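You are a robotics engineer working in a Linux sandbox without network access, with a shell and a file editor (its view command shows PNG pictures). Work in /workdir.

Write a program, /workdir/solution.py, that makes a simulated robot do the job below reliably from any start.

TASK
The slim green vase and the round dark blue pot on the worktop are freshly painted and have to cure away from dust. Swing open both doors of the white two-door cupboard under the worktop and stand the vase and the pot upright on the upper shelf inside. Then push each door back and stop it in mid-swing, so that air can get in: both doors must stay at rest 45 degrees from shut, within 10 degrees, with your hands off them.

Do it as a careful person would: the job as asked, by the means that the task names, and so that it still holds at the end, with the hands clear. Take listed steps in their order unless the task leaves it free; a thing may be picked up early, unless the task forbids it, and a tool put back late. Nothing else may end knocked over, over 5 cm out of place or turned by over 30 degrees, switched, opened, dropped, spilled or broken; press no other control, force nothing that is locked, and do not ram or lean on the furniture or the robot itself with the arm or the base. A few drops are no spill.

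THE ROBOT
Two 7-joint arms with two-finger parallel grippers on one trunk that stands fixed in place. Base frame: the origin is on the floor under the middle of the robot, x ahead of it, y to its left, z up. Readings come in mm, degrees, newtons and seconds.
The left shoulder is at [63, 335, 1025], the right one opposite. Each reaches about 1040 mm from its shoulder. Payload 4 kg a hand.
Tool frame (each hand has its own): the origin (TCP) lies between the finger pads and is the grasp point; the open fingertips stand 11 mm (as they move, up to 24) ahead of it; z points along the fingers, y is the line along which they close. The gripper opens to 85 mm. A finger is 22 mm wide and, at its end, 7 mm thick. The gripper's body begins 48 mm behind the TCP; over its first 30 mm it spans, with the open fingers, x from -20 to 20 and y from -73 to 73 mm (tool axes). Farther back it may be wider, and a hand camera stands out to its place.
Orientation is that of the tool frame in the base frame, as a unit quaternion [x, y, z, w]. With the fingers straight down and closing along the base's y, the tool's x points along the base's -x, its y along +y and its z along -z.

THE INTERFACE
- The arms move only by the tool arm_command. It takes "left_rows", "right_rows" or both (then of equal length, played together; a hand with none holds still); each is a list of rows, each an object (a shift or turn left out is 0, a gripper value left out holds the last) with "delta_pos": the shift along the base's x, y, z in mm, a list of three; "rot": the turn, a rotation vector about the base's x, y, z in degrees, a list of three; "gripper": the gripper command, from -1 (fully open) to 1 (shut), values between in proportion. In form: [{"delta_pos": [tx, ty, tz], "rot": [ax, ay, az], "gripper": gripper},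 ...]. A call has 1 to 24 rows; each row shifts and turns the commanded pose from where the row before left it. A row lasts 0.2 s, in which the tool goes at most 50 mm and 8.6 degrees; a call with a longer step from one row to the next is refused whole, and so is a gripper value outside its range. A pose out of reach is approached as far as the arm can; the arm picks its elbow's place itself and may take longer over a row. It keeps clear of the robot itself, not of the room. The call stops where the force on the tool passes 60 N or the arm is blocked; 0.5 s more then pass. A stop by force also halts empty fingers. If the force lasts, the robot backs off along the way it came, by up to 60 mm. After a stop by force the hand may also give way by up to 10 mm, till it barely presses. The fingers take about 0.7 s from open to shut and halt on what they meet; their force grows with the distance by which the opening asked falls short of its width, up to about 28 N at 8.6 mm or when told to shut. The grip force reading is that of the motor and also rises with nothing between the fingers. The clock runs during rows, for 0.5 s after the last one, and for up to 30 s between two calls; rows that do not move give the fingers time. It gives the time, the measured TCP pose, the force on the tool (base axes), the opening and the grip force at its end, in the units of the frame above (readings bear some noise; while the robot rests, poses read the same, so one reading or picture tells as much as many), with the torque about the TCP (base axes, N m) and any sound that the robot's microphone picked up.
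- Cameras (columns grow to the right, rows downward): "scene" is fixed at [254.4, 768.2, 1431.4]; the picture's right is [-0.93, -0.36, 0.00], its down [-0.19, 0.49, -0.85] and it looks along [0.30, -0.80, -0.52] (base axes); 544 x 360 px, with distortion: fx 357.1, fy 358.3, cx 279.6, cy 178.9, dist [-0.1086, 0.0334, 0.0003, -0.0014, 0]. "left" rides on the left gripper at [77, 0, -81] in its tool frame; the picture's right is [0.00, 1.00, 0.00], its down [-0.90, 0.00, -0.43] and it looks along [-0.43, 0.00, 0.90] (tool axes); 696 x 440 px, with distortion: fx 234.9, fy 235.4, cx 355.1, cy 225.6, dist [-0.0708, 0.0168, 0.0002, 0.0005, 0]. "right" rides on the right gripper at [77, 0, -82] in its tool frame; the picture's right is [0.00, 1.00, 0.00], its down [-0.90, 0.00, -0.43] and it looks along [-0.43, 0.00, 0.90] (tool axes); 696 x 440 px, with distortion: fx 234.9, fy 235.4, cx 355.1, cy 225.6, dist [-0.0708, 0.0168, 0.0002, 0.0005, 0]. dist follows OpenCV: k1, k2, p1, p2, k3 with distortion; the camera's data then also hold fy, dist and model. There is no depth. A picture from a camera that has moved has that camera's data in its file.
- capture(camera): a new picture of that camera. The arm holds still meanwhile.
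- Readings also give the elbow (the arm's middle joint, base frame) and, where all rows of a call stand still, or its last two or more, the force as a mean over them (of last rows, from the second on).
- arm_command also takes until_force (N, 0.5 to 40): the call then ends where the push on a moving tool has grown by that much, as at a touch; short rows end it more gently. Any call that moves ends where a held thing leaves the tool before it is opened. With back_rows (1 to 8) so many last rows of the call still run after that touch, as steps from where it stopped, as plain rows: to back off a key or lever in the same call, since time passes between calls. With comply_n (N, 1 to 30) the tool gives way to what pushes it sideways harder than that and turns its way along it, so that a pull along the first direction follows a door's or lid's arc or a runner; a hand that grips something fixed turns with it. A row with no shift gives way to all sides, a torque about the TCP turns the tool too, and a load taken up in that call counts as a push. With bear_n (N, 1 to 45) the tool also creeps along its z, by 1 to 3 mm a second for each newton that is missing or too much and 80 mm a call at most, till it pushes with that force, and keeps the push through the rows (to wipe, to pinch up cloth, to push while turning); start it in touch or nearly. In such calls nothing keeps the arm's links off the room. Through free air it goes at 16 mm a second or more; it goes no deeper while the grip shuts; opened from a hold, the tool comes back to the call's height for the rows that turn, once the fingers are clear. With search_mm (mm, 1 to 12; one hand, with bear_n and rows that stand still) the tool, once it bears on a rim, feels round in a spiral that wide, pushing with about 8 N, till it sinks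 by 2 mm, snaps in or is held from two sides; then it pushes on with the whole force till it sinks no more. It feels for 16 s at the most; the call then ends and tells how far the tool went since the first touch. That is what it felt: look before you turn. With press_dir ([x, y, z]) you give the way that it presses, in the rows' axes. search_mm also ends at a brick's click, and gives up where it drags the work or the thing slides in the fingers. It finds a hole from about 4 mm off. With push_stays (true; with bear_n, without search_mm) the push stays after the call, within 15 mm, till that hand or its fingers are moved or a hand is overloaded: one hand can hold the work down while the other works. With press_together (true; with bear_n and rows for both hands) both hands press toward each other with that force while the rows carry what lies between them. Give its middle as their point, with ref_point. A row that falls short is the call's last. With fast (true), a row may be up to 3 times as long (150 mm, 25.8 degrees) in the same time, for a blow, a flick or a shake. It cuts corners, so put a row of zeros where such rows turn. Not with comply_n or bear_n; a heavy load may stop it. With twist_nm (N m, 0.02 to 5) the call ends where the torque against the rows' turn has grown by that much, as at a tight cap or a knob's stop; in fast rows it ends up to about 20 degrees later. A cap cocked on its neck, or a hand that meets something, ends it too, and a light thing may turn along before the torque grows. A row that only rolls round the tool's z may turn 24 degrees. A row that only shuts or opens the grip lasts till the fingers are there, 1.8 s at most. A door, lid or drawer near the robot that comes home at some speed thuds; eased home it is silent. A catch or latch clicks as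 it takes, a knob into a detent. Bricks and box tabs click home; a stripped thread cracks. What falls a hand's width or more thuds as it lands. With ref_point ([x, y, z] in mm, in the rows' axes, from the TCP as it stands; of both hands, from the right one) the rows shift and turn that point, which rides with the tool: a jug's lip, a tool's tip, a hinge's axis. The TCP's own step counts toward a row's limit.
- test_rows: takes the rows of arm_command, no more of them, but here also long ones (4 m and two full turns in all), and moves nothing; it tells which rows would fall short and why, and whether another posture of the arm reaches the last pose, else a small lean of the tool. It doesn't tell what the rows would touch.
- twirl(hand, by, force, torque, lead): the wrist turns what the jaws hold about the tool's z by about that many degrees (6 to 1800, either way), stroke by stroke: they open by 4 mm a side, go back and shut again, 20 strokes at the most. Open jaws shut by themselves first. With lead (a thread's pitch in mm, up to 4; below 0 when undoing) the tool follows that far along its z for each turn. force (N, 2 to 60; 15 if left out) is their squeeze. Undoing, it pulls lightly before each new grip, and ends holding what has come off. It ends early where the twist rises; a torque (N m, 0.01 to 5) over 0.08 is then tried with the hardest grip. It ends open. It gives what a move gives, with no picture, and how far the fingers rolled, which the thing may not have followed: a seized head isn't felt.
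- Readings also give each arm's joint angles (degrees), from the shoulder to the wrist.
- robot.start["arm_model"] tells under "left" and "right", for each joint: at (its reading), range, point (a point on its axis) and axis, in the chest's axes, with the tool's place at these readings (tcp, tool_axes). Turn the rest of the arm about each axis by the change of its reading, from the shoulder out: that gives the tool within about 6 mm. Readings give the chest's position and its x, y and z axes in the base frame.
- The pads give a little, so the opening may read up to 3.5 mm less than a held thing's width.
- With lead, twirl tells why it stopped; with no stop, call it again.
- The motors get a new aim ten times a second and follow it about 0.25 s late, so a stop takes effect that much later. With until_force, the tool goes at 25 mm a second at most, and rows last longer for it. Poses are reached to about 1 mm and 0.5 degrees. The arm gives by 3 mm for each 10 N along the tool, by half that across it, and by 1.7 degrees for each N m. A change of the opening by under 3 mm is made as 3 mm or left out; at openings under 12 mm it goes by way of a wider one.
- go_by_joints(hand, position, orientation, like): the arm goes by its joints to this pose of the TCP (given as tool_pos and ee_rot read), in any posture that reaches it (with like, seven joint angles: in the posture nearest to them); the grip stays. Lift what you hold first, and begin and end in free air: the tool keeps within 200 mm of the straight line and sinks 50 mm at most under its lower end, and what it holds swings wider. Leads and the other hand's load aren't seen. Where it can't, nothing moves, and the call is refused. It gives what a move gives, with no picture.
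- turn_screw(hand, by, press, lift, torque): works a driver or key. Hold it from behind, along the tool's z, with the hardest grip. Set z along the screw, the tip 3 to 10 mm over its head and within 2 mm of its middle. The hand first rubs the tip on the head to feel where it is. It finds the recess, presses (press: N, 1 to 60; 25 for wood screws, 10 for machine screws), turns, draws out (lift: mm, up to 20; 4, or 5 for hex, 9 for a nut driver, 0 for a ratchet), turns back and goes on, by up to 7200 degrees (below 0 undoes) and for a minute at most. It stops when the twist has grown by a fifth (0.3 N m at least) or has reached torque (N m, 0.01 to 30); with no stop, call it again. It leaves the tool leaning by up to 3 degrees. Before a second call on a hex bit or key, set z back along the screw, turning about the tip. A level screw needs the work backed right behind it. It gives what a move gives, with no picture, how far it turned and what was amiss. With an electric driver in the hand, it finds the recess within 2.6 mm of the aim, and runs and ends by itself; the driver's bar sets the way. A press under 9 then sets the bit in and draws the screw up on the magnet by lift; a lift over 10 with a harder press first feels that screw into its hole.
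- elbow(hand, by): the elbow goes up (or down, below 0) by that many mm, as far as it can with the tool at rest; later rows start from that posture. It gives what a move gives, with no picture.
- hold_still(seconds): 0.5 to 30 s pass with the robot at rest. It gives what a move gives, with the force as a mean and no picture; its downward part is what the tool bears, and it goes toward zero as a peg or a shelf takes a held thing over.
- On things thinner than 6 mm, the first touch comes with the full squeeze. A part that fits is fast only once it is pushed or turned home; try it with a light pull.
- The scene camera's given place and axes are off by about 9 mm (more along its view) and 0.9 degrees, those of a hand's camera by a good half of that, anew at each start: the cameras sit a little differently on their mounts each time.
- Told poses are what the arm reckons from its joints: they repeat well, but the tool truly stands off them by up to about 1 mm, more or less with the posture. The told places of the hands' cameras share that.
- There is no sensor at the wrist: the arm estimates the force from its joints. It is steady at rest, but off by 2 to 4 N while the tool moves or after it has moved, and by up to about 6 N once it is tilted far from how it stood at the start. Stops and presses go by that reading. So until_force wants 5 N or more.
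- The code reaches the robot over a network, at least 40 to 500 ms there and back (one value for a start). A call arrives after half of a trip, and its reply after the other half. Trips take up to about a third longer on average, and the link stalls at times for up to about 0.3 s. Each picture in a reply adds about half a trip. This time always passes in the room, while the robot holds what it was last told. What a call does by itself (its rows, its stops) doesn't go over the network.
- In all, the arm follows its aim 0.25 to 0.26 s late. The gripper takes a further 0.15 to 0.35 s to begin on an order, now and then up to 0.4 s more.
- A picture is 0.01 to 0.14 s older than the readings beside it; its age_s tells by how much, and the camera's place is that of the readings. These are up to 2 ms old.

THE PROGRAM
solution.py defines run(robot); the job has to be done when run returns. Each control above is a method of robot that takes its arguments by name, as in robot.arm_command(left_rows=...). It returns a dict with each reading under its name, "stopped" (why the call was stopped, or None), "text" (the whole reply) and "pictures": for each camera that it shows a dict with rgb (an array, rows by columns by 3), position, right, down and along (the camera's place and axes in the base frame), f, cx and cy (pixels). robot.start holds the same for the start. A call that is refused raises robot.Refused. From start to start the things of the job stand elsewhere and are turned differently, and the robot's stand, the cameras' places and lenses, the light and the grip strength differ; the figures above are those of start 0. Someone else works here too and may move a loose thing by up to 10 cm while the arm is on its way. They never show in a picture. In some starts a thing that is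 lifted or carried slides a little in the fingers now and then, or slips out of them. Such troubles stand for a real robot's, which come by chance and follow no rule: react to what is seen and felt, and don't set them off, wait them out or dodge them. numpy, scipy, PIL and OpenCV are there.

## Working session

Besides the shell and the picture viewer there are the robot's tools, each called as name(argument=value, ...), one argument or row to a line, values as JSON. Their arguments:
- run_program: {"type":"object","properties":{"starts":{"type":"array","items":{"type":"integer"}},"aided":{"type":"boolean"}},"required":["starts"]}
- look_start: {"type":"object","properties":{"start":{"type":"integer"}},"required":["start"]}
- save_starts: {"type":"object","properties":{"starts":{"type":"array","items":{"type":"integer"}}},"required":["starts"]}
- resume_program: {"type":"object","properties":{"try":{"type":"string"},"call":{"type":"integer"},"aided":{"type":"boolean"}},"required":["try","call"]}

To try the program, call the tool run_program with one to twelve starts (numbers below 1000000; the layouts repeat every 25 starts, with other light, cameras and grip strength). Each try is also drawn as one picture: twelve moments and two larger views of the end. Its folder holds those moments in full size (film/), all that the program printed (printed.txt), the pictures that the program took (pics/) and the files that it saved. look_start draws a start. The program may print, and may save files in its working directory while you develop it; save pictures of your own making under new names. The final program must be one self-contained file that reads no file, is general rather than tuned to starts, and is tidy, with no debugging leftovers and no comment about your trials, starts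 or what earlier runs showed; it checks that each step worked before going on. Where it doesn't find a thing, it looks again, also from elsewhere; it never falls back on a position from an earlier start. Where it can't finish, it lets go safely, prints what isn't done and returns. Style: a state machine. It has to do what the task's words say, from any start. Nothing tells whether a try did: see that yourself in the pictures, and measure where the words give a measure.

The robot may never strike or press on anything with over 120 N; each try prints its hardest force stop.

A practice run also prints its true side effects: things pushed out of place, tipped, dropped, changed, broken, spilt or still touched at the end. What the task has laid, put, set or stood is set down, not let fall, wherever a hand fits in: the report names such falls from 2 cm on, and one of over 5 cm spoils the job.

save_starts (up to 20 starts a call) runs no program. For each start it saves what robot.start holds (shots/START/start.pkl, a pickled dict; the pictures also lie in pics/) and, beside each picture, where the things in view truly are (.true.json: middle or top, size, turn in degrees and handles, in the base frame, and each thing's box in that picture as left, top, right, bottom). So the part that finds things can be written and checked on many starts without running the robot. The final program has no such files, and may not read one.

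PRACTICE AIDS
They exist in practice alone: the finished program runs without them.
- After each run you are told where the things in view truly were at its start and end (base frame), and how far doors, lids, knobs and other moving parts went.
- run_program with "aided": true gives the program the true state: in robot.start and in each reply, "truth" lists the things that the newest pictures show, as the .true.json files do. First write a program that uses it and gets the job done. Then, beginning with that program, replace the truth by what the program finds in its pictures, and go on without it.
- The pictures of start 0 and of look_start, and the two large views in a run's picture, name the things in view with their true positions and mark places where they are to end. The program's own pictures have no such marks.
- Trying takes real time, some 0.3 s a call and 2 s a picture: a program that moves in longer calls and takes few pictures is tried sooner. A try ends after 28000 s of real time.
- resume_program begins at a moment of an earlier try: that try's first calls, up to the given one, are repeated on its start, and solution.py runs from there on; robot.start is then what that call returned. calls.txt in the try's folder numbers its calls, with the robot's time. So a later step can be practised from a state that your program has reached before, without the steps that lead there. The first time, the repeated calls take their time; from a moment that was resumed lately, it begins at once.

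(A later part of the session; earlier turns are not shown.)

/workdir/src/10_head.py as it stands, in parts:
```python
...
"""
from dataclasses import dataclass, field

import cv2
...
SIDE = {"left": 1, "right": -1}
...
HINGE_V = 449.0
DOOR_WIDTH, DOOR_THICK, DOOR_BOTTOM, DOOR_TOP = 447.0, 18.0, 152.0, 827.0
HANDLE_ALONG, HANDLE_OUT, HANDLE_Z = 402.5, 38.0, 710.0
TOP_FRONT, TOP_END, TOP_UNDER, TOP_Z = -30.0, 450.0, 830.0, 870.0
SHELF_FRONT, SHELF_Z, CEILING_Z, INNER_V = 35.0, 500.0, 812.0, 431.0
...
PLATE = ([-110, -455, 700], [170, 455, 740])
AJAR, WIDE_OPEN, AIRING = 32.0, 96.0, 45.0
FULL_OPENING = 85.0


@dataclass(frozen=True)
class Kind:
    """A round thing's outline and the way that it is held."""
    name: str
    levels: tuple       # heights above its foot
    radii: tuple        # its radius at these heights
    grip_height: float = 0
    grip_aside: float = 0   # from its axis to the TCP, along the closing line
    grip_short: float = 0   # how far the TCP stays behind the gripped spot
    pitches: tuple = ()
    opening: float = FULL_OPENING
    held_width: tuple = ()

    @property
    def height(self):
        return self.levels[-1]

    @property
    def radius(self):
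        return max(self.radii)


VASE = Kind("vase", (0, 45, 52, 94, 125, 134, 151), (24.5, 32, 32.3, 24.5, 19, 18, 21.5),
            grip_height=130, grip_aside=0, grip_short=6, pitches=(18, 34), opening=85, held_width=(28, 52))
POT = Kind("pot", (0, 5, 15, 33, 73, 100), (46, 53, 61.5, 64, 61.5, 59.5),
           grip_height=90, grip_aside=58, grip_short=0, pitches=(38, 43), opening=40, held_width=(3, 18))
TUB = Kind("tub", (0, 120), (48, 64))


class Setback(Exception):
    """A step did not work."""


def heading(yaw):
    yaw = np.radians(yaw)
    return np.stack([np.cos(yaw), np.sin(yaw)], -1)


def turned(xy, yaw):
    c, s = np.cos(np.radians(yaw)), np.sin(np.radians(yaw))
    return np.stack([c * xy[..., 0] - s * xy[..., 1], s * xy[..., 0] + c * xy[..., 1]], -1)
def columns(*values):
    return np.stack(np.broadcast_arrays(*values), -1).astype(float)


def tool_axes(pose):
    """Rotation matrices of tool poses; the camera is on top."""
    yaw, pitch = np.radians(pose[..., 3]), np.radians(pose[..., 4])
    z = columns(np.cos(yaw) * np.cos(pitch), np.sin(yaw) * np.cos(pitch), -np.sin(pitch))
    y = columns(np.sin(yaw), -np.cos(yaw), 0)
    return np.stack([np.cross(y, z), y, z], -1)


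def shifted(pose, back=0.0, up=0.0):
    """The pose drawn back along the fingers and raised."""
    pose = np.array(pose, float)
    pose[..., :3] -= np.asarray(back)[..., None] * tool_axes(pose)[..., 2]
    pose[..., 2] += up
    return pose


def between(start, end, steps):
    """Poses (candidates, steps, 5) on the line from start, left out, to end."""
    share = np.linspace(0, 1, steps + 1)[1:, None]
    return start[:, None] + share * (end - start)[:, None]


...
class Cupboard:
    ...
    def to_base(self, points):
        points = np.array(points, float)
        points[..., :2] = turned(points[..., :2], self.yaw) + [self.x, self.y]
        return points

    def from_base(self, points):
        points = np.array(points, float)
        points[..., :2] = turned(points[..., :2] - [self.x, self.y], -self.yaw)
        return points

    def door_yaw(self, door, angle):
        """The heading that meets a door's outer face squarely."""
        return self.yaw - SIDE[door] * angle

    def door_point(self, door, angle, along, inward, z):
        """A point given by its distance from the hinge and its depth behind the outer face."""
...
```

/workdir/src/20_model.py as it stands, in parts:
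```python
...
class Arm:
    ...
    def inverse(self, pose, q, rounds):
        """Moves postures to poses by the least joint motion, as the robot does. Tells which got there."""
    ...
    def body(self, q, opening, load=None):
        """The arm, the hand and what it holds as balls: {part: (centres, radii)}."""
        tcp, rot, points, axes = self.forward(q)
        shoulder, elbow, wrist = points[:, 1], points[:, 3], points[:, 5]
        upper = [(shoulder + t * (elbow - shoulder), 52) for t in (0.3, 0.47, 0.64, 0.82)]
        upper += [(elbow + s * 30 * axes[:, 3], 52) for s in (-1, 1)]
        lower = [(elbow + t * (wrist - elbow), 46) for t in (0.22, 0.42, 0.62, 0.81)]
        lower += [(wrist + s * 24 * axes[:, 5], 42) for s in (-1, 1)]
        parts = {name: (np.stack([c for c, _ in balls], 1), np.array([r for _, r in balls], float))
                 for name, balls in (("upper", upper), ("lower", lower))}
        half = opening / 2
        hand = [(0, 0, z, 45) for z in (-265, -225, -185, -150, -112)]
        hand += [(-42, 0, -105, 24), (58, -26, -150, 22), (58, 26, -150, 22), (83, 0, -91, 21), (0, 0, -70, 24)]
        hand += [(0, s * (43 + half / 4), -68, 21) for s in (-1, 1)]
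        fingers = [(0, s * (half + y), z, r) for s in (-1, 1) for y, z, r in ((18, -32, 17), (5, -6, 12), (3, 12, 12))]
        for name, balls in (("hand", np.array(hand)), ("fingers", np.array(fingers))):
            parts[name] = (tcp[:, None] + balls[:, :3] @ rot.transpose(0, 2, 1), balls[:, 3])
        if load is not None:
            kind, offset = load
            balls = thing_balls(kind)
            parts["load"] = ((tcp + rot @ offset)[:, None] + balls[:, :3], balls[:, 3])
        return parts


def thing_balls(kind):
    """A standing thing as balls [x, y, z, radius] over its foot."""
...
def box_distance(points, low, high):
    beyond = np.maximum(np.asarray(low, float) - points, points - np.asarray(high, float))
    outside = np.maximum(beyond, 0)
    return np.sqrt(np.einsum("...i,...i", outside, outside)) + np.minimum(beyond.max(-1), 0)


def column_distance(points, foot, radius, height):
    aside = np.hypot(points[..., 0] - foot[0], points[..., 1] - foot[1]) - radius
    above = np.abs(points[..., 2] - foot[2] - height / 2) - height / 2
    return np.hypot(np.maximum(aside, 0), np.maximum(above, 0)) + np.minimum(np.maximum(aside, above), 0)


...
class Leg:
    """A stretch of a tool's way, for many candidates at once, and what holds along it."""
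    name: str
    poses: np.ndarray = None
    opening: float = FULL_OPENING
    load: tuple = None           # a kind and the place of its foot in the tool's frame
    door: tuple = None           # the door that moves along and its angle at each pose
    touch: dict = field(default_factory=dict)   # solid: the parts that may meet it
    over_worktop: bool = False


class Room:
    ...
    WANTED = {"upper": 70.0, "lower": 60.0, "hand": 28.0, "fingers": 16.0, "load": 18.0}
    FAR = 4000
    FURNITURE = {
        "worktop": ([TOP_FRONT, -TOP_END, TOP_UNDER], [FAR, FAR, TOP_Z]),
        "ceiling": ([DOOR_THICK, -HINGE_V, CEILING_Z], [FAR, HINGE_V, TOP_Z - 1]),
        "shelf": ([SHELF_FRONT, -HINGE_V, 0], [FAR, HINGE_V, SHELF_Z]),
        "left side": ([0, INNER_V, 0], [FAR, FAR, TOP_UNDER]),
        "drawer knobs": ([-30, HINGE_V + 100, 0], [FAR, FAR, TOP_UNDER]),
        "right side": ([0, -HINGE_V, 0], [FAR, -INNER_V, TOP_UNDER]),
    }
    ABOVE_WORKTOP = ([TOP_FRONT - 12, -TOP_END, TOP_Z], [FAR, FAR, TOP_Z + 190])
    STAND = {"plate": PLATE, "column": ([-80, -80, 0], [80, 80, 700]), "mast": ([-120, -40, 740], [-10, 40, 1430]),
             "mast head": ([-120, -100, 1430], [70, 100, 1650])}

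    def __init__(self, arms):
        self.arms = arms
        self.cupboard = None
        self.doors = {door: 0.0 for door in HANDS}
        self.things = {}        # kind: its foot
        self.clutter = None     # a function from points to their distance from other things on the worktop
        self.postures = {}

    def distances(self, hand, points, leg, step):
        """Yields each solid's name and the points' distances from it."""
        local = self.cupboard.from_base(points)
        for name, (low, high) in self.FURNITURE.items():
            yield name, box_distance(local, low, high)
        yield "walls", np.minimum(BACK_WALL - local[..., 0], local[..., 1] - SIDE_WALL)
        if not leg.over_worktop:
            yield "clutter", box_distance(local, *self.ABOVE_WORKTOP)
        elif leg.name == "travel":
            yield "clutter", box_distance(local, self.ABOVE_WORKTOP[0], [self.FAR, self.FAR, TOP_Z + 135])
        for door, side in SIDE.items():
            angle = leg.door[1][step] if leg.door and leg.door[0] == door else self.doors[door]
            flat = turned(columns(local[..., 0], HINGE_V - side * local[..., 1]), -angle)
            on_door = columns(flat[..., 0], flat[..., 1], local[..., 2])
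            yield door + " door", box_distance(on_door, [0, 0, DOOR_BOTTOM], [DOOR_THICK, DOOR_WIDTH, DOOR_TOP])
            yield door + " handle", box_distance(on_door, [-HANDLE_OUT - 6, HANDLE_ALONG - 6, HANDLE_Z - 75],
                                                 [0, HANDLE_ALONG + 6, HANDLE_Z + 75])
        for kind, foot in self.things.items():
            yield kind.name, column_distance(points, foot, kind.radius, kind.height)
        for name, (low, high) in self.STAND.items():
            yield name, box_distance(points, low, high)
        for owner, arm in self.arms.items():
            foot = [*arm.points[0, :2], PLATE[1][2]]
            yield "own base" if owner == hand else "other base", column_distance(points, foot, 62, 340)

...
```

View /tmp/m.png

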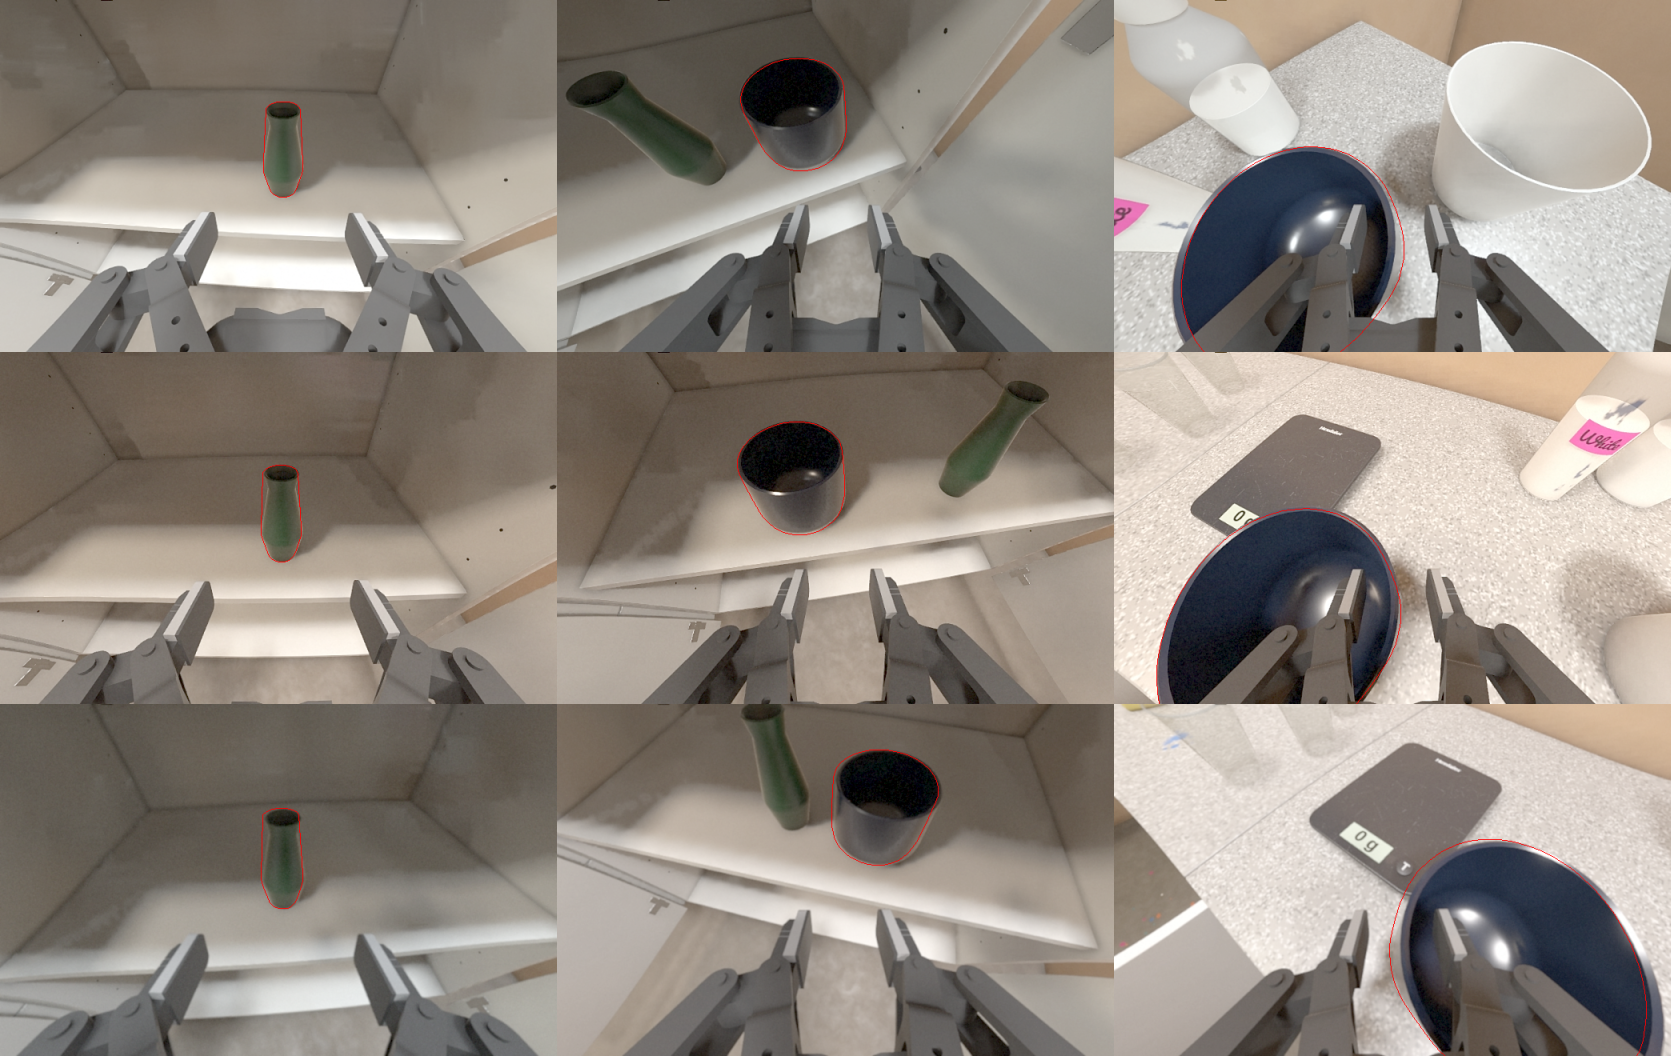

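```bash
cd /workdir && cp -r src src_proto && cat dev/fake.py dev/fakeall.sh && python3 - <<'E'
p='/workdir/src/20_model.py'; s=open(p).read()
def rep(a,b):
    global s
    assert s.count(a)==1,a
    s=s.replace(a,b)
rep('''            kind, offset = load
            balls = thing_balls(kind)
            parts["load"] = ((tcp + rot @ offset)[:, None] + balls[:, :3], balls[:, 3])
''','''            kind, aside = load
            foot = tcp + rot @ [0, aside * kind.grip_aside, kind.grip_short] - [0, 0, kind.grip_height]
            balls = thing_balls(kind)
            parts["load"] = (foot[:, None] + balls[:, :3], balls[:, 3])
''')
rep('''    load: tuple = None           # a kind and the place of its foot in the tool's frame
    door: tuple = None           # the door that moves along and its angle at each pose
    touch: dict = field(default_factory=dict)   # solid: the parts that may meet it
    over_worktop: bool = False
''','''    load: tuple = None                          # a kind and the side of the tool that it is on
    door: tuple = None                          # the door that moves along and its angle at each pose
    touch: dict = field(default_factory=dict)   # solid: the parts that may meet it
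    clutter_height: float = 160.0               # the worktop counts as crowded up to this height
''')
rep('''        "right side": ([0, -HINGE_V, 0], [FAR, -INNER_V, TOP_UNDER]),
    }
    ABOVE_WORKTOP = ([TOP_FRONT - 12, -TOP_END, TOP_Z], [FAR, FAR, TOP_Z + 190])
''','''        "right side": ([0, -HINGE_V, 0], [FAR, -INNER_V, TOP_UNDER]),
        "back row": ([340, -TOP_END, TOP_Z], [FAR, FAR, TOP_Z + 240]),
    }
''')
rep('''        self.clutter = None     # a function from points to their distance from other things on the worktop
''','')
i=s.index('        if not leg.over_worktop:'); j=s.index('        for door, side in SIDE.items():')
s=s[:i]+'''        for name, right, left in (("clutter", -TOP_END, TOP_END), ("next worktop", TOP_END, self.FAR)):
            yield name, box_distance(local, [TOP_FRONT, right, TOP_Z], [self.FAR, left, TOP_Z + leg.clutter_height])
'''+s[j:]
rep('''            yield kind.name, column_distance(points, foot, kind.radius, kind.height)
''','''            berth = 20 if kind is TUB or foot[2] < TOP_UNDER else 0
            yield kind.name, column_distance(points, foot, kind.radius + berth, kind.height)
''')
i=s.index('@dataclass\nclass Plan:')
s=s[:i]+'''@dataclass
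class Plan:
    hand: str
    way: object         # a function from free parameters to legs and a cost
    bounds: dict        # parameter: its range
    choice: dict        # parameter: its chosen value
    legs: dict          # name: poses (steps, 5)
    posture: np.ndarray
    margin: float
    merit: float


class Planner:
    """Tries many ways of doing a move in the room model and keeps the one with the most room."""

    LEAST_MARGIN = 0.3
    USUAL_POSTURES = (np.array([-110, -15, -80, 40, -90, -100, -130]), np.array([110, 95, 80, 135, 90, 100, 130]))

    def __init__(self, room):
        self.room = room
        self.random = np.random.default_rng(0)

    def follow(self, hand, legs, q):
        """The least margin that each candidate has along its legs, from the posture q on."""
        arm = self.room.arms[hand]
        margin, alive = np.ones(len(q)), np.arange(len(q))
        for leg in legs:
            for step in range(leg.poses.shape[1]):
                if not len(alive):
                    break
                after, reached = arm.inverse(leg.poses[alive, step], q, 3)
                smooth = (30 - np.abs(after - q).max(1)) / 14
                here = np.minimum(self.room.margin(hand, after, leg, step), smooth)
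                margin[alive] = np.minimum(margin[alive], np.where(reached, here, 0))
                keep = margin[alive] > self.LEAST_MARGIN / 2
                alive, q = alive[keep], after[keep]
        return margin

    def search(self, hand, way, bounds, count, rounds=4, known=None):
        """Breeds values of the free parameters together with the arm's posture at the first pose.

        With known values, these take part too, and the arm begins from its present posture."""
        arm, now = self.room.arms[hand], self.room.postures[hand]
        low, high = np.array(list(bounds.values()), float).T
        values = np.array([list(known.values())]) if known else np.empty((0, len(low)))
        seeds = np.tile(now, (len(values), 1))
        for turn in range(rounds):
            fresh = count if turn == 0 else count // 5
            parents = self.random.integers(len(values), size=count - fresh) if turn else np.arange(0)
            spread = 0.16 * 0.7 ** turn
            bred = values[parents] + spread * (high - low) * self.random.normal(size=(len(parents), len(low)))
            values = np.vstack([values, bred.clip(low, high), self.random.uniform(low, high, (fresh, len(low)))])
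            seeds = np.vstack([seeds, seeds[parents] + 80 * spread * self.random.normal(size=(len(parents), 7)),
                               self.random.uniform(*self.USUAL_POSTURES, (fresh, 7))])
            legs, cost = way(**dict(zip(bounds, values.T)))
            if known:
                seeds = np.tile(now, (len(values), 1))
            else:
                seeds, _ = arm.inverse(legs[0].poses[:, 0], seeds, 16)
            margin = self.follow(hand, legs, seeds)
            merit = margin - cost - np.abs(seeds - now).mean(1) / 800 - (margin < self.LEAST_MARGIN)
            best = np.argsort(-merit)[:20]
            values, seeds = values[best], seeds[best]
        top = best[0]
        return Plan(hand, way, bounds, dict(zip(bounds, values[0])), {leg.name: leg.poses[top] for leg in legs},
                    seeds[0], margin[top], merit[top])

    def best(self, what, options, good=0.6):
        """The best plan among options (hand, way, bounds); the search ends at a plan of good merit."""
        found = []
        for count in (400, 1500):
            for hand, way, bounds in options:
                found.append(self.search(hand, way, bounds, count))
                plan = max(found, key=lambda p: p.merit)
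                if plan.merit >= good:
                    return plan
            if plan.margin >= 2 * self.LEAST_MARGIN:
                break
        if plan.margin < self.LEAST_MARGIN:
            raise NoWay(f"there is no clear way to {what}")
        return plan

    def adjust(self, plan, kept):
        """Fits a plan to what is known now and to the posture that the arm has. Kept parameters stay as they are."""
        bounds = {}
        for name, (low, high) in plan.bounds.items():
            value, play = plan.choice[name], 0 if name in kept else 0.2 * (high - low)
            bounds[name] = (max(low, value - play), min(high, value + play))
        adjusted = self.search(plan.hand, plan.way, bounds, 80, rounds=2, known=plan.choice)
        if adjusted.margin < max(self.LEAST_MARGIN, 0.6 * plan.margin):
            raise Setback("the planned way is no longer clear")
        return adjusted

    def clear_stretches(self, starts, ends, surplus):
        """Tells on which straight stretches through joint space the surplus of room is never negative."""
        steps = int(np.abs(ends - starts).max() / 4) + 2
        clear = np.ones(len(starts), bool)
        shares = np.linspace(0, 1, steps)
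        for some in (shares[i::4] for i in range(min(4, steps))):
            if clear.any():
                q = starts[clear, None] + some[:, None] * (ends - starts)[clear, None]
                clear[clear] = surplus(q.reshape(-1, 7)).reshape(len(q), -1).min(1) >= 0
        return clear

    def route(self, hand, goal, leg, direct=True):
        """Postures that lead from the present one to the goal on straight stretches with room to spare."""
        start, limits = self.room.postures[hand], self.room.arms[hand].range
        ends = np.array([start, goal])
        at_ends = self.room.margin(hand, ends, leg) - 0.12
        need = 0.95

        def surplus(q):
            near_ends = at_ends + np.maximum(np.abs(q[:, None] - ends).max(-1) - 6, 0) / 25
            return self.room.margin(hand, q, leg) - np.minimum(need, near_ends.min(1))

        if direct and self.clear_stretches(start[None], goal[None], surplus)[0]:
            return [goal]
        trees = [[[start]], [[goal]]]
        for turn in range(10):
            tips = [np.array([branch[-1] for branch in tree]) for tree in trees]
            a, b = (tip[self.random.integers(len(tip), size=300)] for tip in tips)
            spread = self.random.uniform(8, 45, (300, 1))
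            vias = a + self.random.uniform(-0.1, 1.1, (300, 1)) * (b - a) + spread * self.random.normal(size=(300, 7))
            vias = vias.clip(limits[:, 0] + 16, limits[:, 1] - 16)
            vias = vias[self.room.margin(hand, vias, leg) >= 0.95][:70]
            if not len(vias):
                continue
            parents = [np.abs(vias[:, None] - tip).max(-1).argmin(1) for tip in tips]
            joined = [self.clear_stretches(tip[parent], vias, surplus) for tip, parent in zip(tips, parents)]
            routes = [trees[0][parents[0][i]] + [vias[i]] + trees[1][parents[1][i]][::-1]
                      for i in np.flatnonzero(joined[0] & joined[1])]
            if routes:
                return min(routes, key=lambda r: np.linalg.norm(np.diff(r, axis=0), axis=1).sum())[1:]
            for tree, parent, free in zip(trees, parents, joined):
                tree += [tree[parent[i]] + [vias[i]] for i in np.flatnonzero(free)]
            if turn >= 3:
                need *= 0.87
        raise Setback(f"the {hand} arm has no clear route")
'''
open(p,'w').write(s)
p='/workdir/src/10_head.py'; s=open(p).read()
rep('''    """A step did not work."""
''','''    """A step did not work."""


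class NoWay(Setback):
    """No move was found that keeps clear of everything."""
''')
rep('''from dataclasses import dataclass, field
''','''from collections import Counter
from dataclasses import dataclass, field
from enum import Enum, auto
''')
open(p,'w').write(s)
E
cat > src/30_ways.py <<'E'


# ---------------------------------------------------------------- ways of doing each move
# Each function gives an option for the planner: the hand, the way and the ranges of its parameters.

HANDLE_OPENING, FORK_OPENING, FORK_DEPTH, FORK_RISE = 44.0, 27.0, 9.0, 110.0
FIRST_LIFT, ENTRY_LIFT, SHELF_LIFT = 30.0, 45.0, 22.0
GRIPPER = ("hand", "fingers")


def looking_way(hand, target, distance, yaw, dips):
    """Points the hand's camera at a target, so that the target shows above the fingers."""
    def way(turn, dip, reach):
        sight = tool_axes(columns(0, 0, 0, yaw + turn, dip))[..., 2]
        pose = columns(*(target - reach[:, None] * sight).T, yaw + turn, dip - 15)
        pose[:, :3] -= tool_axes(pose) @ HAND_CAMERA
        return [Leg("look", pose[:, None])], np.abs(reach - distance) / 500
    return hand, way, {"turn": (-25, 25), "dip": dips, "reach": (0.8 * distance, 1.25 * distance)}


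def off_handle(pose):
    return shifted(pose, back=70, up=15)


def handle_way(hand, room, door):
    """Takes a door's handle, pulls the door ajar and draws back."""
    def way(slant, pitch, twist):
        angles = np.linspace(room.doors[door], AJAR, 9)
        bar = room.cupboard.door_point(door, angles, HANDLE_ALONG, -HANDLE_OUT, HANDLE_Z)
        yaw = room.cupboard.door_yaw(door, angles) + slant[:, None] + twist[:, None] * np.linspace(0, 1, 9)
        arc = shifted(columns(*bar.T, yaw, pitch[:, None]), back=5)
        ready = shifted(arc[:, 0], back=125)
        touch = {door + " door": ("fingers",), door + " handle": GRIPPER}
        legs = [Leg("ready", ready[:, None]),
                Leg("reach", between(ready, arc[:, 0], 4), HANDLE_OPENING, touch=touch),
                Leg("pull", arc[:, 1:], 12, door=(door, angles[1:]), touch=touch),
                Leg("leave", between(arc[:, -1], off_handle(arc[:, -1]), 3), HANDLE_OPENING,
                    door=(door, [AJAR] * 3), touch=touch)]
        return legs, np.abs(slant) / 200 + np.abs(twist) / 120 + np.abs(pitch - 22) / 200
    return hand, way, {"slant": (-40, 40), "pitch": (8, 36), "twist": (-25, 25)}


def fork_way(hand, room, door, end, facing):
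    """Sets the open fingers astride a door's top edge, pushes the door round and lifts off."""
    def way(along_first, along_last, pitch_first, pitch_last):
        start = room.doors[door]
        share = np.linspace(0, 1, int(abs(end - start) / 5) + 2)
        angles = start + share * (end - start)
        along = along_first[:, None] + share * (along_last - along_first)[:, None]
        pitch = pitch_first[:, None] + share * (pitch_last - pitch_first)[:, None]
        edge = room.cupboard.door_point(door, angles, along, DOOR_THICK / 2, DOOR_TOP - FORK_DEPTH)
        arc = columns(*np.moveaxis(edge, -1, 0), room.cupboard.door_yaw(door, angles) + 90 * facing, pitch)
        ready = shifted(arc[:, 0], up=FORK_RISE)
        touch = {door + " door": ("fingers",)}
        legs = [Leg("ready", ready[:, None]),
                Leg("reach", between(ready, arc[:, 0], 3), touch=touch),
                Leg("push", arc[:, 1:], FORK_OPENING, door=(door, angles[1:]), touch=touch),
                Leg("leave", between(arc[:, -1], shifted(arc[:, -1], up=FORK_RISE), 3),
                    door=(door, [end] * 3), touch=touch)]
        slide = np.abs(along_last - along_first) / 400 + np.abs(pitch_last - pitch_first) / 200
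        return legs, slide + (800 - along_first - along_last) / 1500
    return hand, way, {"along_first": (200, 420), "along_last": (200, 420),
                       "pitch_first": (40, 112), "pitch_last": (40, 112)}


def widest_angle(cupboard, door):
    """How far a door may open before it comes near the robot's stand."""
    angles = np.arange(60, WIDE_OPEN + 0.1, 0.5)
    corners = [cupboard.door_point(door, angles, along, inward, HANDLE_Z)
               for along, inward in ((DOOR_WIDTH, 0), (DOOR_WIDTH, DOOR_THICK), (HANDLE_ALONG, -HANDLE_OUT - 6))]
    free = np.logical_and.accumulate(box_distance(np.array(corners), *PLATE).min(0) > 10)
    return angles[max(free.sum() - 1, 0)]


def grip_pose(kind, foot, aside, yaw, pitch):
    """The tool's pose that grips a thing standing at foot, with its axis to the given side of the tool."""
    pose = columns(foot[..., 0], foot[..., 1], foot[..., 2] + kind.grip_height, yaw, pitch)
    pose[..., :3] -= aside * kind.grip_aside * tool_axes(pose)[..., 1]
    return shifted(pose, back=kind.grip_short)


def fetch_way(hand, room, kind, aside, saved_spot=None):
    """Grips a thing on the worktop, takes it out past the edge, down, and in over the shelf, and draws back.

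    It is set down well away from the saved spot on the shelf."""
    def way(slant, pitch, lift, out_u, out_share, shelf_u, shelf_v, shelf_slant):
        cupboard, foot = room.cupboard, room.things[kind]
        start_v = cupboard.from_base(foot)[1]
        out_v = start_v + out_share * (shelf_v - start_v)

        def holding(u, v, z, turn):
            return grip_pose(kind, cupboard.to_base(columns(u, v, z)), aside, cupboard.yaw + turn, pitch)

        grip = grip_pose(kind, foot, aside, cupboard.yaw + slant, pitch)
        ready = shifted(grip, back=112, up=48)
        raised = shifted(grip, up=lift)
        out = holding(out_u, out_v, TOP_Z + lift, (slant + shelf_slant) / 2)
        down = holding(out_u, (out_v + shelf_v) / 2, SHELF_Z + ENTRY_LIFT, shelf_slant)
        inside = holding(shelf_u, shelf_v, SHELF_Z + SHELF_LIFT, shelf_slant)
        placed = shifted(inside, up=-SHELF_LIFT)
        free = shifted(placed, back=60 if kind.grip_aside else 50)
        away = shifted(free, up=10)
        away[:, :2] -= 120 * heading(cupboard.yaw + shelf_slant)

        near = GRIPPER + ("load",)
        at_thing = {kind.name: near, "clutter": near, "back row": ("fingers", "load")}
        lifting = {**at_thing, "worktop": ("load",), **{other.name: ("load",) for other in room.things if other != kind}}
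        leaving = at_thing if TUB in room.things else {**at_thing, "clutter": ()}
        carrying = dict(opening=np.mean(kind.held_width), load=(kind, aside), clutter_height=125)
        legs = [Leg("ready", ready[:, None], kind.opening, touch={"back row": ("fingers",)}),
                Leg("reach", between(ready, grip, 4), kind.opening, touch=at_thing, clutter_height=125),
                Leg("lift", between(grip, raised, 2), touch=lifting, **carrying),
                Leg("out", between(raised, out, 10), touch=leaving, **carrying),
                Leg("down", between(out, down, 9), touch=leaving, **carrying),
                Leg("in", between(down, inside, 7), **carrying),
                Leg("set", placed[:, None], touch={"shelf": ("load",)}, **carrying),
                Leg("leave", np.concatenate([between(placed, free, 2), between(free, away, 3)], 1), kind.opening)]
        cost = (np.abs(slant) / 600 + np.abs(pitch - np.mean(kind.pitches)) / 150 + (lift - FIRST_LIFT) / 500
                + np.abs(shelf_slant) / 400 + np.abs(shelf_u - SHELF_FRONT - 100) / 300)
        if saved_spot is not None:
            cost = cost + np.maximum(230 - np.abs(shelf_v - saved_spot), 0) / 250
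        return legs, cost
    return hand, way, {"slant": (-70, 70), "pitch": kind.pitches, "lift": (FIRST_LIFT, 190),
                       "out_u": (-260, TOP_FRONT - kind.radius - 35), "out_share": (0, 1.3),
                       "shelf_u": (SHELF_FRONT + kind.radius + 25, SHELF_FRONT + 125),
                       "shelf_v": (-290, 290), "shelf_slant": (-50, 50)}
E
sed -i 's/^FULL_OPENING = 85.0/FULL_OPENING = 85.0\nHAND_CAMERA = np.array([77.0, 0.0, -81.0])/' src/10_head.py
```

```text
"kinematic stand-in for the robot"
import sys,os,pickle,json,runpy,io,contextlib,traceback,copy
os.environ['FAKE']='1'
os.environ['OMP_NUM_THREADS']=os.environ['OPENBLAS_NUM_THREADS']='1'
import numpy as np
from scipy.spatial.transform import Rotation as Rot
sys.path.insert(0,'/workdir/dev')
import kin
class Refused(Exception): pass
class Fake:
    Refused=Refused
    def __init__(s,n):
        s.start=pickle.load(open(f'/workdir/shots/{n}/start.pkl','rb'))
        s.T={}
        for c in ['scene','left','right']:
            for t in json.load(open(f'/workdir/shots/{n}/pics/000_{c}.true.json'))['things']: s.T[t['name']]=t
        s.arm={h:kin.Arm(s.start,h) for h in('left','right')};s.q={h:np.array(s.start[h+'_joint angles']) for h in s.arm};s.w={h:85. for h in s.arm};s.t=0;s.held={}
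        s.start['truth']=list(s.T.values())
    def rep(s):
        r=dict(stopped=None,time=s.t,text='')
        for h,a in s.arm.items():
            p,R,_,_=a.fk(s.q[h]);r[h+'_tool_pos']=p.round(1).tolist();r[h+'_ee_rot']=Rot.from_matrix(R).as_quat().tolist();r[h+'_joint angles']=s.q[h].tolist();r[h+'_gripper_width']=s.w[h];r[h+'_contact_force']=[0,0,0]
            if h in s.held:
                n,off=s.held[h];s.T[n]=dict(s.T[n],centre=(p+R@off).round().tolist())
        r['truth']=list(s.T.values());return r
    def capture(s,camera): return dict(s.rep(),pictures={camera:{}})
    def hold_still(s,seconds): return s.rep()
    def go_by_joints(s,hand,position,orientation,like):
        q=s.arm[hand].ik(np.array(position),Rot.from_quat(orientation).as_matrix(),np.array(like)+np.random.normal(size=7)*2)
        if q is None: raise Refused('ik')
        s.t+=1+np.abs(q-s.q[hand]).max()/20;s.q[hand]=q;return s.rep()
    def arm_command(s,left_rows=None,right_rows=None,until_force=None,**kw):
        h='left' if left_rows else 'right';a=s.arm[h];p,R,_,_=a.fk(s.q[h]);s.t+=.7;stop=None
        for r in left_rows or right_rows:
            assert np.linalg.norm(r.get('delta_pos',0))<=50 and np.linalg.norm(r.get('rot',0))<=8.6
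            p=p+r.get('delta_pos',0);R=Rot.from_rotvec(r.get('rot',[0,0,0]),degrees=True).as_matrix()@R;s.t+=.2
            q=a.ik(p,R,s.q[h])
            if q is None: print('FELL SHORT');break
            s.q[h]=q
            if until_force and h in s.held:
                s.rep();t=s.T[s.held[h][0]]
                if t['centre'][2]-t['size'][2]/2<501: stop='touch';break
            if 'gripper' in r:
                s.w[h]=round(42.5*(1-r['gripper']),1);s.held.pop(h,None)
                if r['gripper']>.99:
                    s.w[h]=11.
                    for n,w in(('poured vase',41.),('marbled pot',9.)):
                        d=np.array(s.T[n]['centre'])-p
                        if np.linalg.norm(d)<85: s.held[h]=(n,R.T@d);s.w[h]=w
        return dict(s.rep(),stopped=stop)
if __name__=='__main__':
    G=runpy.run_path('/workdir/solution.py')
    for n in sys.argv[1:]:
        with open(f'/tmp/fake_{n}.txt','w') as f, contextlib.redirect_stdout(f):
            try: G['run'](Fake(int(n)))
            except Exception: traceback.print_exc(file=f)
echo "$@" | tr ' ' '\n' | xargs -P2 -n1 python3 /workdir/dev/fake.py
for n in "$@"; do echo "== $n $(grep '^cpu' /tmp/fake_$n.txt)"; grep -E 'margin 0\.[0-7]|Error|Setback|FELL|REFUSED' /tmp/fake_$n.txt | sed -E "s/\{.*\} //"; done
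```

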